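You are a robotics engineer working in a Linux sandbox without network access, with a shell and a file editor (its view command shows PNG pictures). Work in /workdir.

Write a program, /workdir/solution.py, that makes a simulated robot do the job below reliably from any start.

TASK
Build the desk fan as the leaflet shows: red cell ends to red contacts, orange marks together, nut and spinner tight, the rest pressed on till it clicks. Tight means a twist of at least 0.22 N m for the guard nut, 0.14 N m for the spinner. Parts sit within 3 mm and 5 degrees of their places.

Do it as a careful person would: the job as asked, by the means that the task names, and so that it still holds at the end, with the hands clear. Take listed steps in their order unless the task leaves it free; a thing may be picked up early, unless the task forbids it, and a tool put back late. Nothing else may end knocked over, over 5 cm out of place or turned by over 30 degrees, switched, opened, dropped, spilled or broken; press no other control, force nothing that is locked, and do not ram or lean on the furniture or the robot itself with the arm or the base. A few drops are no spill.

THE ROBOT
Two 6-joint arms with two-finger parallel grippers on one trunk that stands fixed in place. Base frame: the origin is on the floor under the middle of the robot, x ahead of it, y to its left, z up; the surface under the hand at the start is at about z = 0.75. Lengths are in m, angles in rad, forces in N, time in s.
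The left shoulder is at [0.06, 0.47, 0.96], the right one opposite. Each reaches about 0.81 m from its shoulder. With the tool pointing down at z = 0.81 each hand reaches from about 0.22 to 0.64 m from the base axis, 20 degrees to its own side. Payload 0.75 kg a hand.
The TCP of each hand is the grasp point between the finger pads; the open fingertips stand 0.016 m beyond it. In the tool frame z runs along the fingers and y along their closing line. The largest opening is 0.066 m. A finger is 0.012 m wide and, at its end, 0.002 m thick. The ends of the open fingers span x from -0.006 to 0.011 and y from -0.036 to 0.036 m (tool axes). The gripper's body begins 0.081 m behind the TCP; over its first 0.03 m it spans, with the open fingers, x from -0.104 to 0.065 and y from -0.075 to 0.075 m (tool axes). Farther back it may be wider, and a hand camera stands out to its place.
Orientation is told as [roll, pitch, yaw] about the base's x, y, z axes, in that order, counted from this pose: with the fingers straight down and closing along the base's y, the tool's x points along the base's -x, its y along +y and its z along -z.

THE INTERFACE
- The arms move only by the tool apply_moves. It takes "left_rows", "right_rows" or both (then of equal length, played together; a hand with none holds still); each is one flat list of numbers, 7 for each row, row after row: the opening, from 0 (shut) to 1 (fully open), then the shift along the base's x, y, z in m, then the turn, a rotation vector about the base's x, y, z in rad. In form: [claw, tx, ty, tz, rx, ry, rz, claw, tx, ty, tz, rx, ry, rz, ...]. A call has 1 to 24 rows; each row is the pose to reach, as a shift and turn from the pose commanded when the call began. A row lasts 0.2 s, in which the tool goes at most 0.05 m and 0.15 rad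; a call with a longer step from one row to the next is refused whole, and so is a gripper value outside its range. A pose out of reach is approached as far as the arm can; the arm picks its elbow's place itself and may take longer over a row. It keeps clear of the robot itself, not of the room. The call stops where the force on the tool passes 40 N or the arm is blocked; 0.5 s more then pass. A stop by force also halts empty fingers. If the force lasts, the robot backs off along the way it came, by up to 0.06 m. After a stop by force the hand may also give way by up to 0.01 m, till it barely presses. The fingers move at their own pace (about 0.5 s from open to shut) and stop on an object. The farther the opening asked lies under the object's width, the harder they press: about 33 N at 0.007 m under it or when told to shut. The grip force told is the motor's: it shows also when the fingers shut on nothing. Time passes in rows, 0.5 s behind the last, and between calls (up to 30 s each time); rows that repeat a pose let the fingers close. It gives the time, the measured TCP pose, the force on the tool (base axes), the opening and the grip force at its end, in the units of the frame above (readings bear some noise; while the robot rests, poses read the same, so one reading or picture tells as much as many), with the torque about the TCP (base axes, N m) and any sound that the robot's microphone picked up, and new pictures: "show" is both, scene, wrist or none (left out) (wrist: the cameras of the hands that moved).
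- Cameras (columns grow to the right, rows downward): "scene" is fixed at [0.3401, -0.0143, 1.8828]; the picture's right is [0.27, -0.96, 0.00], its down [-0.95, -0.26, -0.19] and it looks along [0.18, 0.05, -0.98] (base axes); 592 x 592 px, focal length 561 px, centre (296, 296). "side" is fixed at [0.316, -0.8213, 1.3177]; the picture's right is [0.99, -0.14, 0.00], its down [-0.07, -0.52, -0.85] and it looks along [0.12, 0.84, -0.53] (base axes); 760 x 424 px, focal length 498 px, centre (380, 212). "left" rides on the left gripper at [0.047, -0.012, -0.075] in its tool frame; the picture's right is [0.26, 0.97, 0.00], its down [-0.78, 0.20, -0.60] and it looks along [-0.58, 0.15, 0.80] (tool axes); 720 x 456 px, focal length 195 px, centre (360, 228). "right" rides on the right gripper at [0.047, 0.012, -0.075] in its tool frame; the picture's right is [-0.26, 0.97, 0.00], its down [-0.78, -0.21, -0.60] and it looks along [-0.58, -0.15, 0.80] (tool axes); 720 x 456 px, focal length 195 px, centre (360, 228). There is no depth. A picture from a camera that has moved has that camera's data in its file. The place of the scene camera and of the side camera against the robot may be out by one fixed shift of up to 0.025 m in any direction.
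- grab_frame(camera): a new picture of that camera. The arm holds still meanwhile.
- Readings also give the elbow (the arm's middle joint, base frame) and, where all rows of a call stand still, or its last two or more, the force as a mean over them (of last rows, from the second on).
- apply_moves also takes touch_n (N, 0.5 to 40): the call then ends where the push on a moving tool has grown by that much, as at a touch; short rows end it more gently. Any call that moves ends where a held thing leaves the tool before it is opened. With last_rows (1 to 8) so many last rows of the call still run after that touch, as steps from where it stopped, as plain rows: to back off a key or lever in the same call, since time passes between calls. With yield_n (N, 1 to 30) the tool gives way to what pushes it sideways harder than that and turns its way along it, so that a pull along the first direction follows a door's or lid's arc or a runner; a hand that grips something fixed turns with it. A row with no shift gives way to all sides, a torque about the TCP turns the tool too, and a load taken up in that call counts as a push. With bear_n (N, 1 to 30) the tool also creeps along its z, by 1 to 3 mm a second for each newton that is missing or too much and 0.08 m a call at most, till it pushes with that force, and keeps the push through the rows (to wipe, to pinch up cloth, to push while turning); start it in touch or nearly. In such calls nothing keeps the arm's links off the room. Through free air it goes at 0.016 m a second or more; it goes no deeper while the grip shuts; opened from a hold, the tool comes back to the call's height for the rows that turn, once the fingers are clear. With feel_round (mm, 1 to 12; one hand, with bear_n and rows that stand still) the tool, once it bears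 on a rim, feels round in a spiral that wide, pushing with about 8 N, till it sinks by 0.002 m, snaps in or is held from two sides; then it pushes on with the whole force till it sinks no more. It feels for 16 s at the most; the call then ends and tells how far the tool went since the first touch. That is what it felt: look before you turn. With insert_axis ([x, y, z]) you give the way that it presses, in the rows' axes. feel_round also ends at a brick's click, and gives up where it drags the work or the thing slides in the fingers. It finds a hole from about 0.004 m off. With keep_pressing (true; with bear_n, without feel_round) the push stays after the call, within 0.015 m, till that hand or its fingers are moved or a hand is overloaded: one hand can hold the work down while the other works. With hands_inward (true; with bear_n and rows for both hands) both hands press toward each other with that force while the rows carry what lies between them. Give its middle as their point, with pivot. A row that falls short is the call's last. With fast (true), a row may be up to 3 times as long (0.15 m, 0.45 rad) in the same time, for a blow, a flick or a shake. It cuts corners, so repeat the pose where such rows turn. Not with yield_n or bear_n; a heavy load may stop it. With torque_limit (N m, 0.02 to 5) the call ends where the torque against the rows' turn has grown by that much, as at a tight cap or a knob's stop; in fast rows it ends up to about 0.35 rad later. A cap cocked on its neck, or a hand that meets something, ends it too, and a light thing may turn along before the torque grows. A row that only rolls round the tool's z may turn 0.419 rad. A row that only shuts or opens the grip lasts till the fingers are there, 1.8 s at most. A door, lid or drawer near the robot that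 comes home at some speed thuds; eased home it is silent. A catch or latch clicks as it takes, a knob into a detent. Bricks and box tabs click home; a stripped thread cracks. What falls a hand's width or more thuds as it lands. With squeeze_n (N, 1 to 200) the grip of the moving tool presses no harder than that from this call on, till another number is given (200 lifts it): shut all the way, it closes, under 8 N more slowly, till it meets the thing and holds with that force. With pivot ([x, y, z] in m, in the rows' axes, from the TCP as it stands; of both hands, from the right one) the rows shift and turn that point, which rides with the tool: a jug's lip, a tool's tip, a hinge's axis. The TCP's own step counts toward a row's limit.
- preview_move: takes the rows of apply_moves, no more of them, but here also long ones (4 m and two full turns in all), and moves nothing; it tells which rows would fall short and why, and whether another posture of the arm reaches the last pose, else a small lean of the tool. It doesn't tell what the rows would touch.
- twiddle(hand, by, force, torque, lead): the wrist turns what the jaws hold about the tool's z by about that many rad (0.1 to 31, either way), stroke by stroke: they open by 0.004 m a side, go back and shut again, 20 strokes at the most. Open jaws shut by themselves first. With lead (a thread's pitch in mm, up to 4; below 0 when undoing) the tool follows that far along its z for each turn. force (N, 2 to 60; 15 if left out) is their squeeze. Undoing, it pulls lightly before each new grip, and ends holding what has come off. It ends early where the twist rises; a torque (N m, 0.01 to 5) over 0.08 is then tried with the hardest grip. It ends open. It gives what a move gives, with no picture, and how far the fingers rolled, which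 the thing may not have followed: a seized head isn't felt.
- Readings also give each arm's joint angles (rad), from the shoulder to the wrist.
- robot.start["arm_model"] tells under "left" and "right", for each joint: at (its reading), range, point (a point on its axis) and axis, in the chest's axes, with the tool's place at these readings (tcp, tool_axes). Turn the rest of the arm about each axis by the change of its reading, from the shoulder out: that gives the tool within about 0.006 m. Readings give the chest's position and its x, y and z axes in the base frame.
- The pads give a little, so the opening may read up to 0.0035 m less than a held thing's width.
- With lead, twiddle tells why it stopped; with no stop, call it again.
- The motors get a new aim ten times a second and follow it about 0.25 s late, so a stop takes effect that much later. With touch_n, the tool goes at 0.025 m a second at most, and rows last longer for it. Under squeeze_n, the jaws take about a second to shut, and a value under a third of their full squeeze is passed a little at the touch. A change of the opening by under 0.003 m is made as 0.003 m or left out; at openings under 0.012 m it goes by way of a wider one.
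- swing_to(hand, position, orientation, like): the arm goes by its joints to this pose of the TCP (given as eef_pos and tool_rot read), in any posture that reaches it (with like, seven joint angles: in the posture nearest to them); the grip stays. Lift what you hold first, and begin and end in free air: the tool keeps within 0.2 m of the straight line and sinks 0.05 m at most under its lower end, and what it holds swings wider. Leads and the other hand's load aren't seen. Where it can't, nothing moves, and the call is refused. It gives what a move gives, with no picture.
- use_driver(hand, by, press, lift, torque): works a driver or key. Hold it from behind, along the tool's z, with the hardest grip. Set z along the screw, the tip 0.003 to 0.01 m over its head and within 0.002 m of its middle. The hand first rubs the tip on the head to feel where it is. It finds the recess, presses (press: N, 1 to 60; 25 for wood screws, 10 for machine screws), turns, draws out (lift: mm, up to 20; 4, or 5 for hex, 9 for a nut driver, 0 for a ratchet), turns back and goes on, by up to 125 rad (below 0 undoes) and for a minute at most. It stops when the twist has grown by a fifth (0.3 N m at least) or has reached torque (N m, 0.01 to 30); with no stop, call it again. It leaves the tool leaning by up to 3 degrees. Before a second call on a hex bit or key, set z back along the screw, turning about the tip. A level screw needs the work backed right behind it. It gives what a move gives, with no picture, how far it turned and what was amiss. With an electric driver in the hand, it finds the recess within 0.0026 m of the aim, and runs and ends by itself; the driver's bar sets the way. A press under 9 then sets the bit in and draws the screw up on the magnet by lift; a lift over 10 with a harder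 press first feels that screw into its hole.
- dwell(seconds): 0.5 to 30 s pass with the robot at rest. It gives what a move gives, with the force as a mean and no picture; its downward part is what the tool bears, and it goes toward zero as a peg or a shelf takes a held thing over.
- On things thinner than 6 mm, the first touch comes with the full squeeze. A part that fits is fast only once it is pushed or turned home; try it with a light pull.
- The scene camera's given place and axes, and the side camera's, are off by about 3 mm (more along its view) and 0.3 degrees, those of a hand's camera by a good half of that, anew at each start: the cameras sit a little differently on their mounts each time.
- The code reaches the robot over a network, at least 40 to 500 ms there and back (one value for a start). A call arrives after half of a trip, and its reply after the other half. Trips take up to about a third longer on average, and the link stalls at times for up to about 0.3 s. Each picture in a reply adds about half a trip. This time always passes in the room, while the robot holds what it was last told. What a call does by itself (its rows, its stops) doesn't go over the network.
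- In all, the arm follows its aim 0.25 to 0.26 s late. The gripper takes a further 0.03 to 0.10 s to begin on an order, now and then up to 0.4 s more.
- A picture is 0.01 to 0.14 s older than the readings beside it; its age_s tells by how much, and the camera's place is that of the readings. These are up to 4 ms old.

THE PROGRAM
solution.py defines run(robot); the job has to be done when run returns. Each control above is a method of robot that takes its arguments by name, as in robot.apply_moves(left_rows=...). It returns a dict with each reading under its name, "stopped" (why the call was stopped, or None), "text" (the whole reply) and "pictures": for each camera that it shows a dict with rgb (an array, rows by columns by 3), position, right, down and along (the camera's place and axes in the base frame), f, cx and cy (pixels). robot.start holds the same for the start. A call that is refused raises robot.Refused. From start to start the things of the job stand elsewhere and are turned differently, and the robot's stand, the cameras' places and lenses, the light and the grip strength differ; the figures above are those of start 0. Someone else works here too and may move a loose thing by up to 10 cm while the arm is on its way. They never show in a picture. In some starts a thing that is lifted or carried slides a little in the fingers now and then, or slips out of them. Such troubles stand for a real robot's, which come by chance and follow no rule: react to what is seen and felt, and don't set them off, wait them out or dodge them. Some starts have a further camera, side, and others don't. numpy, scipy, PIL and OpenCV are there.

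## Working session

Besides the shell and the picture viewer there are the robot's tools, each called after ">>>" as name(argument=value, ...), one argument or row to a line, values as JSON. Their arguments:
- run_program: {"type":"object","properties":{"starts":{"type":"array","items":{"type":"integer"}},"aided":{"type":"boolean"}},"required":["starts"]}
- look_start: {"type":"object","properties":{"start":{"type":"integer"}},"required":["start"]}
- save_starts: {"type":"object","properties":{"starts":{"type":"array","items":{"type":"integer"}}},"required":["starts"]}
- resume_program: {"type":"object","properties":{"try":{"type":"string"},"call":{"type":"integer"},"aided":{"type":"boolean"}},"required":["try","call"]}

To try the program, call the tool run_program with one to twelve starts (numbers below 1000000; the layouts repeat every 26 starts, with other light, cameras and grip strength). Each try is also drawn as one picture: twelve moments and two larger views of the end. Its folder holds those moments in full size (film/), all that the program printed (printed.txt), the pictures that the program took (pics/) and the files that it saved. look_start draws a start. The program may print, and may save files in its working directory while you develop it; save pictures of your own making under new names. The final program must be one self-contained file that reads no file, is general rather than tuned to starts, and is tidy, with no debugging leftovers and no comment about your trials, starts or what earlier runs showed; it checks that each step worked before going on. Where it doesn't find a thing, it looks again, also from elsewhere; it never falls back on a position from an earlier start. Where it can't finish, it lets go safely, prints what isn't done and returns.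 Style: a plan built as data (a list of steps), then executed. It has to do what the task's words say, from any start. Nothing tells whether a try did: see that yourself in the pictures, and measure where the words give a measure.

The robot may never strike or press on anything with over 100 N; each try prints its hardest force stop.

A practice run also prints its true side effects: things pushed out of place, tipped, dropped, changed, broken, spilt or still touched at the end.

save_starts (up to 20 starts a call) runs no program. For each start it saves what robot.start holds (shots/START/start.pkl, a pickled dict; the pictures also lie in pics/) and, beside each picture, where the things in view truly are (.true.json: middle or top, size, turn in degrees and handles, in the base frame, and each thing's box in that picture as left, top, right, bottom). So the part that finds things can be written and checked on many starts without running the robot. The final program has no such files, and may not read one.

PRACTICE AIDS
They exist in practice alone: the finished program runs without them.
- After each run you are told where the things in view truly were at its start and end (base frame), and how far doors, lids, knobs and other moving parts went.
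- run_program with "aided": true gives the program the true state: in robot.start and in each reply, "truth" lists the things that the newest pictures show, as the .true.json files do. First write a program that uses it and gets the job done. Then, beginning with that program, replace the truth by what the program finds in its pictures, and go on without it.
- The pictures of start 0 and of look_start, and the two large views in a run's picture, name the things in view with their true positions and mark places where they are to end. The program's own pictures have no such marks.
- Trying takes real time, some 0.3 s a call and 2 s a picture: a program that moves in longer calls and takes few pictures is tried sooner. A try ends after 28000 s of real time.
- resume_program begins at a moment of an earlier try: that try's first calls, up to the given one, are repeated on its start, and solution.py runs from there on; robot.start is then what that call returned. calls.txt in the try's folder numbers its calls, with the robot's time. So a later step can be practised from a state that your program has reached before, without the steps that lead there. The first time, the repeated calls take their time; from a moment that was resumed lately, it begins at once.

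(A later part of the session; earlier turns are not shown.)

```bash
cd /workdir && cat dev/z0.py && wc -l src/*.py && cat src/i_skills.py
```

```text
# ======== dev harness
import pickle, time, os, glob, json, sys, traceback
np.set_printoptions(precision=1, suppress=True, linewidth=200)
TRUE_NAMES={'desk fan base':'base','base lid':'lid','speed wheel':'wheel','column':'column','motor pod':'pod','deep guard':'deep','guard nut':'nut','propeller':'propeller','spinner':'spinner','domed guard':'dome','hub cap':'cap','battery cell':'cell'}
class Spy:
    def __init__(s, robot): s.robot=robot; s.start=robot.start; s.truth=robot.start.get('truth'); s.n=0; s.f=open('log.txt','w'); s.time=robot.start.get('time_s'); s.last=robot.start; s.np=0
    def __getattr__(s, name):
        if name.startswith('__'): raise AttributeError(name)
        f=getattr(s.robot,name)
        if name=='Refused': return f
        def g(**k):
            flush(); t=time.time()
            try: r=f(**k)
            except s.robot.Refused as e: tell('REFUSED',name,e); raise
            s.n+=1
            if r.get('truth'): s.truth=r['truth']
            if 'time_s' in r: s.time=r['time_s']
            hs=[h for h in('left','right') if h+'_rows' in k or k.get('hand')==h]
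            a={x:(v if 'rows' not in x or x=='last_rows' else (len(v)//7,(np.array(v[-7:])*[66,1e3,1e3,1e3,57.3,57.3,57.3]).round(1).tolist())) for x,v in k.items() if x not in('like','orientation','position','hand')}
            std=('pictures','truth','text','time_s','chest','eef_pos','tool_rot','_force','torque','gripper_width','joint angles','elbow','joints allow','taken','mean force')
            line=f"{s.n} t={s.time} {name.replace('apply_moves','')} "+' '.join(f'{x[:1] if x.endswith("t_rows") else x}={v}' for x,v in a.items()).replace(', ',',')+' ->' 
            if name!='preview_move':
                for h in hs: line+=f" p={(np.array(r[h+'_eef_pos'])*1e3).round(1).tolist()} F={r[h+'_force']} Mz={r[h+'_ft_torque'][2]} w={r[h+'_gripper_width']*1e3:.1f} g={r[h+'_finger_force']}"
            else: line+=r['text']
            line+=' '+str({x:(v.replace('the force on the tool changed by as much as was asked','TOUCH').replace('(the readings are from after the stop); the commanded pose is now the measured one','c=m') if isinstance(v,str) else v) for x,v in r.items() if v is not None and not any(q in x for q in std+('stopped in','stops so far'))} or '')+f" [{time.time()-t:.1f}s]"
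            s.say(line); s.last=r
            if 'left the tool' in (r.get('stopped') or '') and STRICT: raise Trouble('slip')
            return r
        return g
    def say(s,*a): print(*a,file=s.f,flush=True)
SPY=None; STRICT=False
def say(*a): SPY.say('  #',*a)
def tell(*a): SPY.say('  @',SPY.n,*a)
def mmdeg(d): return np.asarray(d)*np.r_[[1e3]*3,[57.3]*3]
def overlay(bench,view,s=2):
    im=cv2.resize(np.clip(view.image,0,255).astype(np.uint8),None,fx=s,fy=s,interpolation=cv2.INTER_CUBIC); txt=[]
    for o in bench.outlines(view,bench.known()):
        if len(o.points)<3: continue
        u=o.project()[0]; u=u[view.shows(u)]; ag,n=agreement([o])
        if n>=12: txt.append(f'{short(o.part.name)}:{ag*100:.0f}')
        for q in (u+.5)*s-.5: cv2.circle(im,tuple(np.round(q*8).astype(int)),5,(255,0,255),-1,cv2.LINE_AA,3)
    return (im[::-1,::-1] if view.camera.parent else im),txt
def short(n): return {'first cell':'cell1','second cell':'cell2','deep guard':'deep','domed guard':'dome','propeller':'prop'}.get(n,n.split()[-1])
class Pk(pickle.Pickler):
    def persistent_id(s,o):
        if isinstance(o,Spy): return 'robot'
        if o is PLAN: return 'PLAN'
        if isinstance(o,(type,Shape)):
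            for k,v in globals().items():
                if v is o and (isinstance(o,Shape) or o.__module__==Spy.__module__): return k
class Un(pickle.Unpickler):
    def persistent_load(s,k): return SPY if k=='robot' else globals()[k]
PENDING=[]
def flush():
    while PENDING:
        bench,view,n=PENDING.pop(); im,txt=overlay(bench,view); cv2.imwrite(f'v{n:04d}.jpg',im[...,::-1],[1,85]); say('look',n,' '.join(txt))
def wrap(cls,name,after=None,before=None):
    f=getattr(cls,name)
    def g(*a,**k):
        c=before(*a,**k) if before else None
        r=f(*a,**k)
        if after: after(r,c,*a,**k)
        return r
    setattr(cls,name,g)
def dump(bench):
    with open(f'b{SPY.n+1:04d}.pkl','wb') as f: Pk(f).dump(bench)
_vi=View.__init__
def vi(s,p,c):
    _vi(s,p,c)
    if BUILDER: PENDING.append((BUILDER[0].bench,s,SPY.n))
View.__init__=vi; BUILDER=[]
wrap(Bench,'look',lambda r,c,s,arm,*u,**k: say('  tool moved',mmdeg(difference(c,arm.tool.pose()))),lambda s,arm,*u,**k:(dump(s),arm.tool.pose())[1])
wrap(Bench,'overview',lambda r,c,s,*a,**k: (c!=s.missing() or c) and tell('overview missing',[short(p.name) for p in c][:4],'->',[short(p.name) for p in s.missing()]),lambda s,*a,**k:(dump(s),s.missing())[1])
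def vs(p):
    t=true_pose(p) if SPY.truth else None
    return '' if t is None else (p.place()-t[:3,3])*1e3
def rel(p,q):
    a,b=vs(p),vs(q)
    return '' if isinstance(a,str) or isinstance(b,str) else a-b
def ttilt(p): return [(a.get('tilt',0),a['yaw']) for a in SPY.truth or [] if TRUE_NAMES.get(a['name'],'?') in p.name and length(p.middle()-a['centre'])<.03]
def after_refit(r,c,s,view,part,*a,**k):
    d=mmdeg(difference(c,part.pose())); (tell if (r or 0)<.3 or abs(d).max()>4 else say)('refit',short(part.name),r and round(float(r),2),agreement(s.outlines(view,s.group(part)))[1],d,'vs truth',vs(part))
wrap(Bench,'refit',after_refit,lambda s,view,part,*a,**k:part.pose())
wrap(Bench,'adopt',lambda r,c,s,view,part,guess:(tell if part.strayed or view.camera.parent else say)('adopt',short(part.name),round(guess.score,2),part.place()*1e3,'tilt %.0f'%(part.tilt()/DEG),vs(part),ttilt(part)))
def pol(arm,T): v=polar(arm,T); return f"{v[1]*100:.0f}/{v[3]/DEG:.0f}/{v[4]/DEG:.0f}/{v[5]/DEG:.0f}".replace('-0','0')
wrap(Builder,'take',None,lambda s,p,c,*a,**k:tell('take',short(p.name),c.arm.hand[0],'' if c.last else 'RELAY','%.1f'%c.cost,pol(c.arm,p.pose()@c.hold),'>',pol(c.arm,c.goal@c.hold)))
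def after_inspect(r,c,s,arm,step):
    p=s.parts[step.name]; tell('inspect',short(p.name),np.array(s.misfit(step)),'err',rel(p,s.parts[step.onto]),arm.sounds)
wrap(Builder,'inspect',after_inspect)
wrap(Builder,'tamp',None,lambda s,step:tell('tamp'))
wrap(Builder,'tighten',lambda r,c,s,arm,*a:tell('tighten',r,arm.reply[arm.hand+'_ft_torque'][2]))
wrap(Builder,'lay_on',lambda r,c,s,step:tell('laid',np.array(s.misfit(step))))
wrap(Builder,'look_at_fan',lambda r,c,s,arm:arm.load and SPY.truth and tell('hover err',rel(arm.load,s.base),ttilt(arm.load)))
wrap(Arm,'settle',lambda r,c,s,goal,**k:say('settled',mmdeg(difference(goal,s.tool.pose()))))
REC=[]
wrap(Arm,'moved_by',lambda r,c,s,reply,command:REC.append((SPY.n,s.hand,c,command.copy(),s.joints.angles.copy(),s.trim.copy(),s.load and s.load.name,reply[s.hand+'_force'])),lambda *a:[f.name for f in traceback.extract_stack() if f.name not in('g','<lambda>')][-4:])
_st=Arm.settle
def st(s,goal,**k): REC.append((SPY.n,s.hand,'goal',s.angles_for(goal))); _st(s,goal,**k)
Arm.settle=st
wrap(Builder,'carry_out',None,lambda s,step:checkpoint(s,step.name))
_ti=Trouble.__init__
def ti(s,*a): _ti(s,*a); tell('TROUBLE',*a)
Trouble.__init__=ti
_bi=Builder.__init__
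def bi(s,robot,plan):
    state,tag=restore()
    if state is None: _bi(s,robot,plan)
    else:
        vars(s).update(vars(state)); k=[p.name for p in PLAN].index(tag); co=Builder.carry_out; Bench.survey=lambda s:None; done=PLAN[:k]
        Builder.carry_out=lambda s,step: (done.remove(step) or True) if step in done else co(s,step)
    BUILDER.append(s)
Builder.__init__=bi
STOP_AT=None
def true_poses(tl):
    out=[]
    for a in tl:
        n=TRUE_NAMES.get(a['name'])
        if not n or 'centre' not in a: continue
        T=pose((*a['centre'][:2],a['foot_top_z'][0]),UP*a.get('yaw',0)*DEG)
        if n=='cell': T[2,3]=a['centre'][2]; T=T@about_y(np.pi/2)
        if n in('base','lid'): T=T@pose((0,1.5*MM,0))
        out.append((n,T))
    return out
def true_pose(p):
    c=[T for n,T in true_poses(SPY.truth) if n in p.name]
    return min(c,key=lambda T:length(T[:3,3]-p.place())) if c else None
def checkpoint(state,tag):
    if 'time_s' not in SPY.last: SPY.dwell(seconds=0.5)
    key='%.2f_%s_%s'%(SPY.time,SPY.last['left_eef_pos'][0],SPY.last['right_eef_pos'][0])
    with open(f'ck_{key}.pkl','wb') as f: Pk(f).dump((state,tag,SPY.n))
    tell('==',tag,'t=%.0f'%SPY.time)
    if tag==STOP_AT: raise SystemError('stop')
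def restore():
    r=SPY.start
    if not r.get('time_s'): return None,None
    c=[f for f in glob.glob('/workdir/runs/*/ck_*.pkl') if abs(float(f.split('ck_')[1].split('_')[0])-r['time_s'])<20]
    def d(f):
        t,a,b=map(float,f.split('ck_')[1][:-4].split('_')); return abs(t-r['time_s'])*1e-3+abs(a-r['left_eef_pos'][0])+abs(b-r['right_eef_pos'][0]),-os.path.getmtime(f)
    f=min(c,key=d); state,tag,SPY.n=Un(open(f,'rb')).load(); print('restored',f,tag,d(f)[0]); return state,tag
_run=run
def run(robot):
    global SPY
    SPY=Spy(robot); t=time.time(),time.process_time()
    try: _run(SPY)
    except Exception: print(traceback.format_exc()[-700:])
    pickle.dump(REC,open('rec.pkl','wb')); flush(); print('calls',SPY.n,'sim',SPY.time,'wall %.0f cpu %.0f'%(time.time()-t[0],time.process_time()-t[1]))
  118 src/a_head.py
  223 src/b_shapes.py
  167 src/c_view.py
  154 src/d_belief.py
  249 src/e_arm.py
  120 src/f_find.py
  248 src/g_bench.py
  129 src/h_plan.py
  466 src/i_skills.py
 1874 total
# ---------------------------------------------------------------- the work

@dataclass(frozen=True)
class Step:
    """One step of the leaflet. Lengths are in mm.

    onto, seat: the part that takes it, and its place on that part; entry: how far
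    over that place it meets the other part; push: where fingertips can press on it;
    thread: the length and pitch of its thread; twist: the torque (N m) that makes it tight;
    handle: where the fan can be carried by it.
    """
    name: str
    shape: Shape
    action: Callable
    onto: str = None
    seat: tuple = (0, 0, 0)
    entry: float = 0.0
    push: Grip = None
    thread: tuple = (0, 0)
    twist: float = 0.0
    handle: Grip = None


class Builder:
    """Carries out the steps."""

    FORCES = (12, 18, 23)
    STROKE = 2.65

    def __init__(self, robot, plan):
        self.plan = plan
        self.bench = Bench(robot, {step.name: step.shape for step in plan})
        self.parts = self.bench.parts
        self.base = self.parts[plan[0].name]
        self.site = None

    # ------------------------------------------------------------ taking and putting

    def opening_at(self, part, tool):
        """The widest opening round the part that leaves the fingers room at this pose."""
        for margin in (14, 11, 8, 6):
            opening = min((part.grip.width + margin) * MM, FULL_OPENING)
            if self.bench.room(gripper_cloud(opening), [tool], self.bench.group(part))[0] > 2.5 * MM:
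                break
        return opening

    def check_lying(self, arm, part):
        """Looks whether a loose part is where it should be."""
        view = self.bench.look(arm, part)
        upright = part.tilt() < 3 * DEG and part.place()[2] < TABLE + 3 * MM
        fit = self.bench.refit(view, part, ON_TABLE if upright else PROPPED)
        alone = self.bench.group(part) == [part]
        if (fit or 0) < FIT_ENOUGH or alone and self.bench.likeness(view, part) < 0.45:
            if alone:
                part.lose()
            raise Trouble(f"the {part.name} is not where it was")

    def check_load(self, arm, view):
        """Sees how the load sits in the fingers."""
        if (self.bench.refit(view, arm.load, IN_HAND, arm.tool.pose() @ FINGERTIPS) or 0) < 0.2:
            raise Trouble(f"the {arm.load.name} sits badly in the fingers")

    def take(self, part, carry):
        if np.isinf(carry.cost):
            raise Trouble(f"there is no way to get hold of the {part.name}")
        arm, grip = carry.arm, part.grip
        cloud = moved(inverse(part.pose()), np.vstack([other.cloud() for other in self.bench.group(part)]))
        wide = cloud[length(cloud[:, :2]) > (grip.aside + grip.width / 2 - 6) * MM]
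        tool = part.pose() @ carry.hold
        clear = moved(part.pose(), wide)[:, 2].max() - moved(tool, gripper_cloud(0))[:, 2].min()
        arm.opening = FULL_OPENING
        self.bench.travel(arm, raised(tool, clear + 30 * MM))
        self.check_lying(arm, part)
        tool = part.pose() @ carry.hold
        arm.set_opening(self.opening_at(part, tool))
        arm.settle(raised(tool, clear + 3 * MM))
        arm.sink_to(tool[2, 3])
        arm.set_opening(0, squeeze_n=200)
        if not grip.width - 5 < arm.width / MM < grip.width + 4:
            raise Trouble(f"the fingers missed the {part.name}")
        local = inverse(arm.tool.pose()) @ part.pose()
        part.put(arm.tool, pose((0, -(local @ carry.hold @ FINGERTIPS)[1, 3], 0)) @ local)
        part.loosen(arm.tool.pose() @ FINGERTIPS, spread((0.8, 0.3, 0.8), 3 if grip.aside else 1))
        arm.load, arm.load_width = part, arm.width
        self.bench.lift(arm, 30 * MM)
        self.check_load(arm, self.bench.look(arm, part))

    def release(self, arm, onto=None):
        """Lets the load go where it is and rises clear of it."""
        part, arm.load = arm.load, None
        arm.relax()
        part.attach(onto)
        arm.set_opening(self.opening_at(part, arm.tool.pose()))
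        self.withdraw(arm, part)

    def withdraw(self, arm, part):
        tips = (arm.tool.pose() @ FINGERTIPS)[2, 3]
        self.bench.lift(arm, min(part.cloud()[:, 2].max() - tips, 40 * MM) + 25 * MM)
        arm.set_opening(FULL_OPENING)

    def put_down(self, arm, goal):
        part = arm.load
        self.bench.travel(arm, raised(goal @ inverse(part.local), 25 * MM))
        self.check_load(arm, self.bench.look(arm, part))
        tool = goal @ inverse(part.local)
        arm.settle(raised(tool, 6 * MM))
        arm.sink_to(tool[2, 3] - 1.5 * MM)
        landed = pose((*(part.middle() - moved(goal, part.shape.middle * UP))[:2], 0)) @ goal
        self.release(arm)
        part.put(None, landed)
        part.loosen(pose(part.middle()), 1.5 * ON_TABLE[0])
        self.check_lying(arm, part)

    def shift(self, part, goals, costs):
        """Moves a part on the table to the best of these poses."""
        carry = Planner(self.bench, part).direct(goals, costs)
        self.take(part, carry)
        self.put_down(carry.arm, carry.goal)

    # ------------------------------------------------------------ the building site

    def height_of(self, step):
        below = [self.height_of(other) for other in self.plan if other.name == step.onto]
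        return step.seat[2] * MM + sum(below)

    def keep_off(self, step):
        """How far from the fan's axis a part has to lie, to be out of the way and yet to be got at in its turn."""
        high = self.height_of(step) + step.shape.top > 60 * MM
        return (0.14 + step.shape.radius) if high else (0.1 + step.shape.extent)
< truncated lines 287-306 >
...self.bench, part).stations(self.site, self.keep_off(step)))

    def keep_site(self, step):
        """Undoes what has come in the way of the work."""
        self.clear_site(but=step)
        if length(self.base.place()[:2] - self.site) > 35 * MM:
            self.shift(self.base, pose((*self.site, TABLE)) @ spins(10), 0.0)

    def set_up(self, step):
        """Clears the site and sets the base there, turned to suit the parts that have to match its direction."""
        self.site = self.choose_site()
        for _ in range(2):
            if self.in_the_way(self.site):
                self.clear_site()
                self.bench.find(self.base)
        goals, costs = pose((*self.site, TABLE)) @ spins(10), 0.0
        for other in self.plan:
            if other.shape in (CELL, LID) and self.parts[other.name].known:
                planner = Planner(self.bench, self.parts[other.name])
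                seat = pose(np.multiply(other.seat, MM)) @ unturned(planner.part)
                costs += np.min([(planner.taking(arm) + arm.strain(goals[:, None] @ seat @ planner.holds)).min(1, initial=12)
                                 for arm in self.bench.arms], axis=0)
        self.shift(self.base, goals, costs)

    # ------------------------------------------------------------ fitting a part

    def seats(self, step):
        """The poses in which the step's part is in its place."""
        seat = self.parts[step.onto].pose() @ pose(np.multiply(step.seat, MM))
        if step.shape is CELL:
            seat = seat @ about_y(np.pi / 2)
        return seat @ spins(360 if step.shape is LID else 10)

    def misfit(self, step):
        """How far the part is from its place: sideways and upward (mm), and turned (degrees)."""
        frame = self.parts[step.name].pose()
        error = inverse(self.seats(step)[0]) @ frame
        shift = frame[:3, 3] - self.seats(step)[0, :3, 3]
        turn = length(difference(pose(), error)[3:]) if step.shape is LID else angle_between(error[:3, 2], UP)
        return length(shift[:2]) / MM, shift[2] / MM, turn / DEG

    def look_at_fan(self, arm):
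        view = self.bench.look(arm, self.base, arm.load)
        if arm.load:
            self.check_load(arm, view)
        fit = self.bench.refit(view, self.base, ON_TABLE, least=70)
        if fit is not None and fit < FIT_ENOUGH:
            raise Trouble("the fan is not where it was")
        return view

    def inspect(self, arm, step, doubts=SEATED):
        """Looks whether the part lies on its place, and tells how high over it. If not, it counts as loose."""
        part = self.parts[step.name]
        part.known = False
        try:
            view = self.bench.look(arm, self.base)
        finally:
            part.known = True
        self.base.loosen(self.base.pose(), ON_TABLE[0])
        part.loosen(pose(part.middle()), SEATED[0])
        self.bench.belief.absorb(self.bench.outlines(view, self.bench.group(self.base)))
        fit = self.bench.refit(view, part, doubts)
        aside, height, turn = self.misfit(step)
        if doubts is ON_THREAD:
            return height
        if (fit or 0) < 0.2:
            part.lose()
            raise Trouble(f"the {part.name} is not on its place")
        if aside > 3 or turn > (4 if step.shape is LID else 10) or height > step.thread[0] + 7:
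            part.attach(None)
            raise Trouble(f"the {part.name} lies askew")
        return height

    def fetch(self, step):
        """Gets the part into a hand in a grip that suits its place."""
        part = self.parts[step.name]
        for _ in range(4):
            carry = Planner(self.bench, part).toward(self.seats(step), self.base.place()[:2], self.keep_off(step))
            seat = inverse(self.parts[step.onto].pose()) @ carry.goal
            self.take(part, carry)
            if carry.last:
                return carry.arm, seat
            self.put_down(carry.arm, carry.goal)
        raise Trouble(f"no good grip on the {part.name} came about")

    def lay_on(self, step):
        """Brings the part onto its place, as far as it goes without force. The hand keeps hold of it."""
        part, support = self.parts[step.name], self.parts[step.onto]
        arm, seat = self.fetch(step)

        def tool(height):
            return raised(support.pose() @ seat @ inverse(part.local), height)

        top = max(other.cloud()[:, 2].max() for other in self.bench.group(self.base))
        hover = top - moved(support.pose() @ seat, part.shape.cloud)[:, 2].min() + 22 * MM
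        if part.shape.radius > 25 * MM:
            self.bench.travel(arm, pose(0.06 * (tool(0)[:3, 0] - tool(0)[:3, 2]) * [1, 1, 0]) @ tool(hover), above=True)
            self.look_at_fan(arm)
        for _ in range(3):
            self.bench.travel(arm, tool(hover))
            self.look_at_fan(arm)
            arm.settle(tool((step.entry + 3) * MM), within=0.9 * MM)
            arm.sounds.clear()
            arm.sink_to(tool(step.thread[0] * MM)[2, 3])
            self.check_load(arm, self.bench.look(arm, self.base, part))
            _, height, turn = self.misfit(step)
            if arm.clicked() or height < max(step.entry - 3, step.thread[0] + 2.5) and turn < 6:
                return arm
            self.bench.lift(arm, 15 * MM)
        raise Trouble(f"the {part.name} does not go on")

    def press_home(self, arm, part):
        """Presses harder and harder till the part clicks, and then once more."""
        goal = raised(arm.tool.pose(), -2 * MM)
        for force in self.FORCES:
            arm.press(goal, force)
            goal[2, 3] = arm.tool.place()[2] - 2 * MM
            if arm.clicked():
                arm.press(goal, min(force + 3, 20))
            if arm.clicked() or arm.push() > 30:
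                break

    def tamp(self, step):
        """Presses the part home with the fingertips."""
        part = self.parts[step.name]
        tilts = range(66, 115, 8) if step.shape is CELL else TILTS[:4]
        arm, hold = Planner(self.bench, part).reaching(step.push.holds(tilts, -8.5 * (step.shape is CELL)), step.push.width)
        arm.opening = FULL_OPENING
        self.bench.travel(arm, raised(part.pose() @ hold, 25 * MM))
        self.inspect(arm, step)
        tool = part.pose() @ hold
        arm.set_opening(step.push.width * MM)
        arm.settle(raised(tool, 4 * MM))
        arm.sounds.clear()
        arm.sink_to(tool[2, 3])
        self.press_home(arm, part)
        arm.relax()
        self.withdraw(arm, part)
        return arm

    def make_fast(self, step):
        """From now on the part counts as sitting exactly in its place."""
        part, support = self.parts[step.name], self.parts[step.onto]
        seat = inverse(support.pose()) @ self.seats(step)[0]
        part.put(support, seat @ about_z(heading((inverse(seat) @ part.local)[:3, 0])))
        part.loosen(part.pose(), spread(0.3, 0.4))
        if step.handle:
            self.base.grip = Grip(step.handle.width, step.handle.low + self.height_of(step) / MM)

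    def click_on(self, step):
        part = self.parts[step.name]
        if not part.parent:
            arm = self.lay_on(step)
            if arm.tool.pose()[2, 2] < -np.cos(12 * DEG):
                self.press_home(arm, part)
            self.release(arm, self.parts[step.onto])
            if self.inspect(arm, step) < 2.5 and arm.clicked():
                return self.make_fast(step)
        arm = self.tamp(step)
        if self.inspect(arm, step) > (2.5 if arm.clicked() else 1.2):
            raise Trouble(f"the {part.name} does not click home")
        return self.make_fast(step)

    def slip_on(self, step):
        """Puts on a part that a nut is going to hold."""
        self.parts[step.name].attach(None)
        arm = self.lay_on(step)
        if step.push and arm.tool.pose()[2, 2] < -np.cos(12 * DEG):
            arm.press(raised(arm.tool.pose(), -2 * MM), self.FORCES[1])
        self.release(arm, self.parts[step.onto])
        if self.inspect(arm, step) > 2.5:
            raise Trouble(f"the {step.name} sits too high")
        self.make_fast(step)

    # ------------------------------------------------------------ screwing

    def grip_on_axis(self, arm, step, squeeze):
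        """Takes hold of a nut with the wrist rolled back and its axis on the thread's."""
        part, grip = self.parts[step.name], step.shape.grip

        def tool():
            place = self.parts[step.onto].pose() @ along_z(part.local[2, 3] + 5 * MM + FINGERTIPS[2, 3])
            return from_polar(arm, *polar(arm, place)[:3], roll=-self.STROKE)

        arm.set_opening((grip.width + 14) * MM)
        arm.swing_joints(arm.angles_for(raised(tool(), 12 * MM)))
        part.loosen(part.pose(), spread((0, 0, 0.5), 0))
        self.look_at_fan(arm)
        arm.settle(tool())
        arm.set_opening(0, squeeze_n=squeeze)
        if abs(arm.width / MM - grip.width) > 5:
            raise Trouble(f"the fingers missed the {part.name}")

    def tighten(self, arm, twist):
        """Turns on in small steps, pressing the fan onto the table, till the torque is well over `twist`."""
        arm.set_opening(0, squeeze_n=200)
        arm.bear(9)
        slack = 0
        while arm.command[5] < self.STROKE and slack < 4:
            arm.send([arm.command + [0, 0, 0, 0, 0, 6 * DEG]] * 2)
            torque = arm.reply[arm.hand + "_ft_torque"][2]
            if torque > 1.4 * twist + 0.17:
                return True
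            slack = slack + 1 if torque < 0.13 else 0
        return False

    def screw_on(self, step):
        part, (thread, pitch) = self.parts[step.name], step.thread
        if not part.parent:
            arm = self.lay_on(step)
            arm.press(raised(arm.tool.pose(), -2 * MM), 2)
            self.release(arm, self.parts[step.onto])
            self.inspect(arm, step)
        arm, hold = Planner(self.bench, part).reaching(step.shape.grip.holds([0]), step.shape.grip.width)
        self.bench.travel(arm, raised(part.pose() @ hold, 25 * MM))
        home = self.base.place()
        for _ in range(int(thread / pitch * np.pi / self.STROKE) + 5):
            self.grip_on_axis(arm, step, 15)
            arm.bear(2)
            homeward = np.clip(home - self.base.place(), -3 * MM, 3 * MM) * [1, 1, 0]
            end = np.r_[joint_angles(pose(homeward) @ chain(arm.command)[-1])[:5], self.STROKE]
            free = arm.send(np.linspace(arm.command, end, 15)[1:], torque_limit=0.12)
            turns = (arm.joints.angles[5] + self.STROKE) / (2 * np.pi)
            part.local = along_z(max(part.local[2, 3] - turns * pitch * MM, step.seat[2] * MM))
            if not free and self.tighten(arm, step.twist):
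                break
        else:
            raise Trouble(f"the {part.name} does not get tight")
        arm.bear(0)
        arm.set_opening(self.opening_at(part, arm.tool.pose()))
        self.withdraw(arm, part)
        if self.inspect(arm, step, ON_THREAD) > 2.8:
            raise Trouble(f"the {part.name} is jammed")
        self.make_fast(step)

    # ------------------------------------------------------------ the whole job

    def let_go(self, arm):
        """Sets down whatever the hand holds, and draws it clear."""
        part = arm.load
        step = next((step for step in self.plan[1:] if self.parts[step.name] is part), None)
        if step and self.misfit(step)[0] < 8 and self.misfit(step)[1] < step.entry:
            self.release(arm, self.parts[step.onto])
        elif part:
            stations, costs = Planner(self.bench, part).stations(self.site, 0.14 + part.shape.radius)
            tools = stations @ inverse(part.local)
            tool = tools[np.argmin(arm.strain(tools) + costs)]
            self.bench.travel(arm, raised(tool, 10 * MM))
            arm.sink_to(tool[2, 3])
            self.release(arm)
            if self.bench.group(part) == [part]:
                part.lose()
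        elif arm.tool.place()[2] < 1.0:
            arm.relax()
            arm.set_opening(arm.width + 10 * MM)
            self.bench.lift(arm, 50 * MM)

    def carry_out(self, step):
        """Tries a step till it has worked, each time from what is seen then."""
        for attempt in range(7):
            try:
                if attempt:
                    for arm in self.bench.arms:
                        self.let_go(arm)
                        self.bench.park(arm)
                self.bench.find(self.parts[step.name])
                if step.onto and not self.parts[step.name].parent and attempt < 4:
                    self.keep_site(step)
                step.action(self, step)
                return True
            except (Trouble, self.bench.robot.Refused) as trouble:
                print(f"{step.name}: {trouble}")
        return False

    def finish(self):
        for arm in self.bench.arms:
            for action in (self.let_go, self.bench.park):
                try:
                    action(arm)
                except (Trouble, self.bench.robot.Refused) as trouble:
                    print(f"{arm.hand} arm: {trouble}")


def unturned(part):
    """The part's attitude as it would be if it pointed along x."""
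    frame = pose(turn=part.pose()[:3, :3])
    return about_z(-heading(frame[:3, 2 if part.shape is CELL else 0])) @ frame


PLAN = [
    Step("base", BASE, Builder.set_up),
    Step("first cell", CELL, Builder.click_on, "base", (0, -38, 14), entry=16, push=Grip(7, -3.5, 3.5)),
    Step("second cell", CELL, Builder.click_on, "base", (0, 38, 14), entry=16, push=Grip(7, -3.5, 3.5)),
    Step("lid", LID, Builder.click_on, "base", (0, 0, 20), entry=7, push=Grip(34, 26), handle=LID.grip),
    Step("speed wheel", WHEEL, Builder.click_on, "lid", (46, 0, 11), entry=11, push=Grip(0, 18)),
    Step("column", COLUMN, Builder.click_on, "lid", (0, 0, -15), entry=42, push=Grip(0, 86), handle=COLUMN.grip),
    Step("motor pod", POD, Builder.click_on, "column", (0, 0, 74), entry=13, push=Grip(38, 44), handle=Grip(8, 91)),
    Step("deep guard", GUARD, Builder.slip_on, "motor pod", (0, 0, 44), entry=21),
    Step("guard nut", NUT, Builder.screw_on, "motor pod", (0, 0, 47), entry=17, thread=(8, 1.25), twist=0.22),
    Step("propeller", PROPELLER, Builder.slip_on, "motor pod", (0, 0, 66), entry=35, push=Grip(22, 23)),
    Step("spinner", SPINNER, Builder.screw_on, "motor pod", (0, 0, 91), entry=10, thread=(7, 1.1), twist=0.14,
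         handle=SPINNER.grip),
    Step("domed guard", DOME, Builder.click_on, "deep guard", (0, 0, 38.5), entry=7, push=Grip(33, 42),
         handle=DOME.grip),
    Step("hub cap", CAP, Builder.click_on, "domed guard", (0, 0, 35), entry=8, push=Grip(0, 18)),
]


def run(robot):
    builder = Builder(robot, PLAN)
    steps = list(PLAN)
    try:
        builder.bench.survey()
        while steps and builder.carry_out(steps[0]):
            steps.pop(0)
    finally:
        builder.finish()
        print("Not done: " + ", ".join(step.name for step in steps) if steps else "The fan is built.")
```

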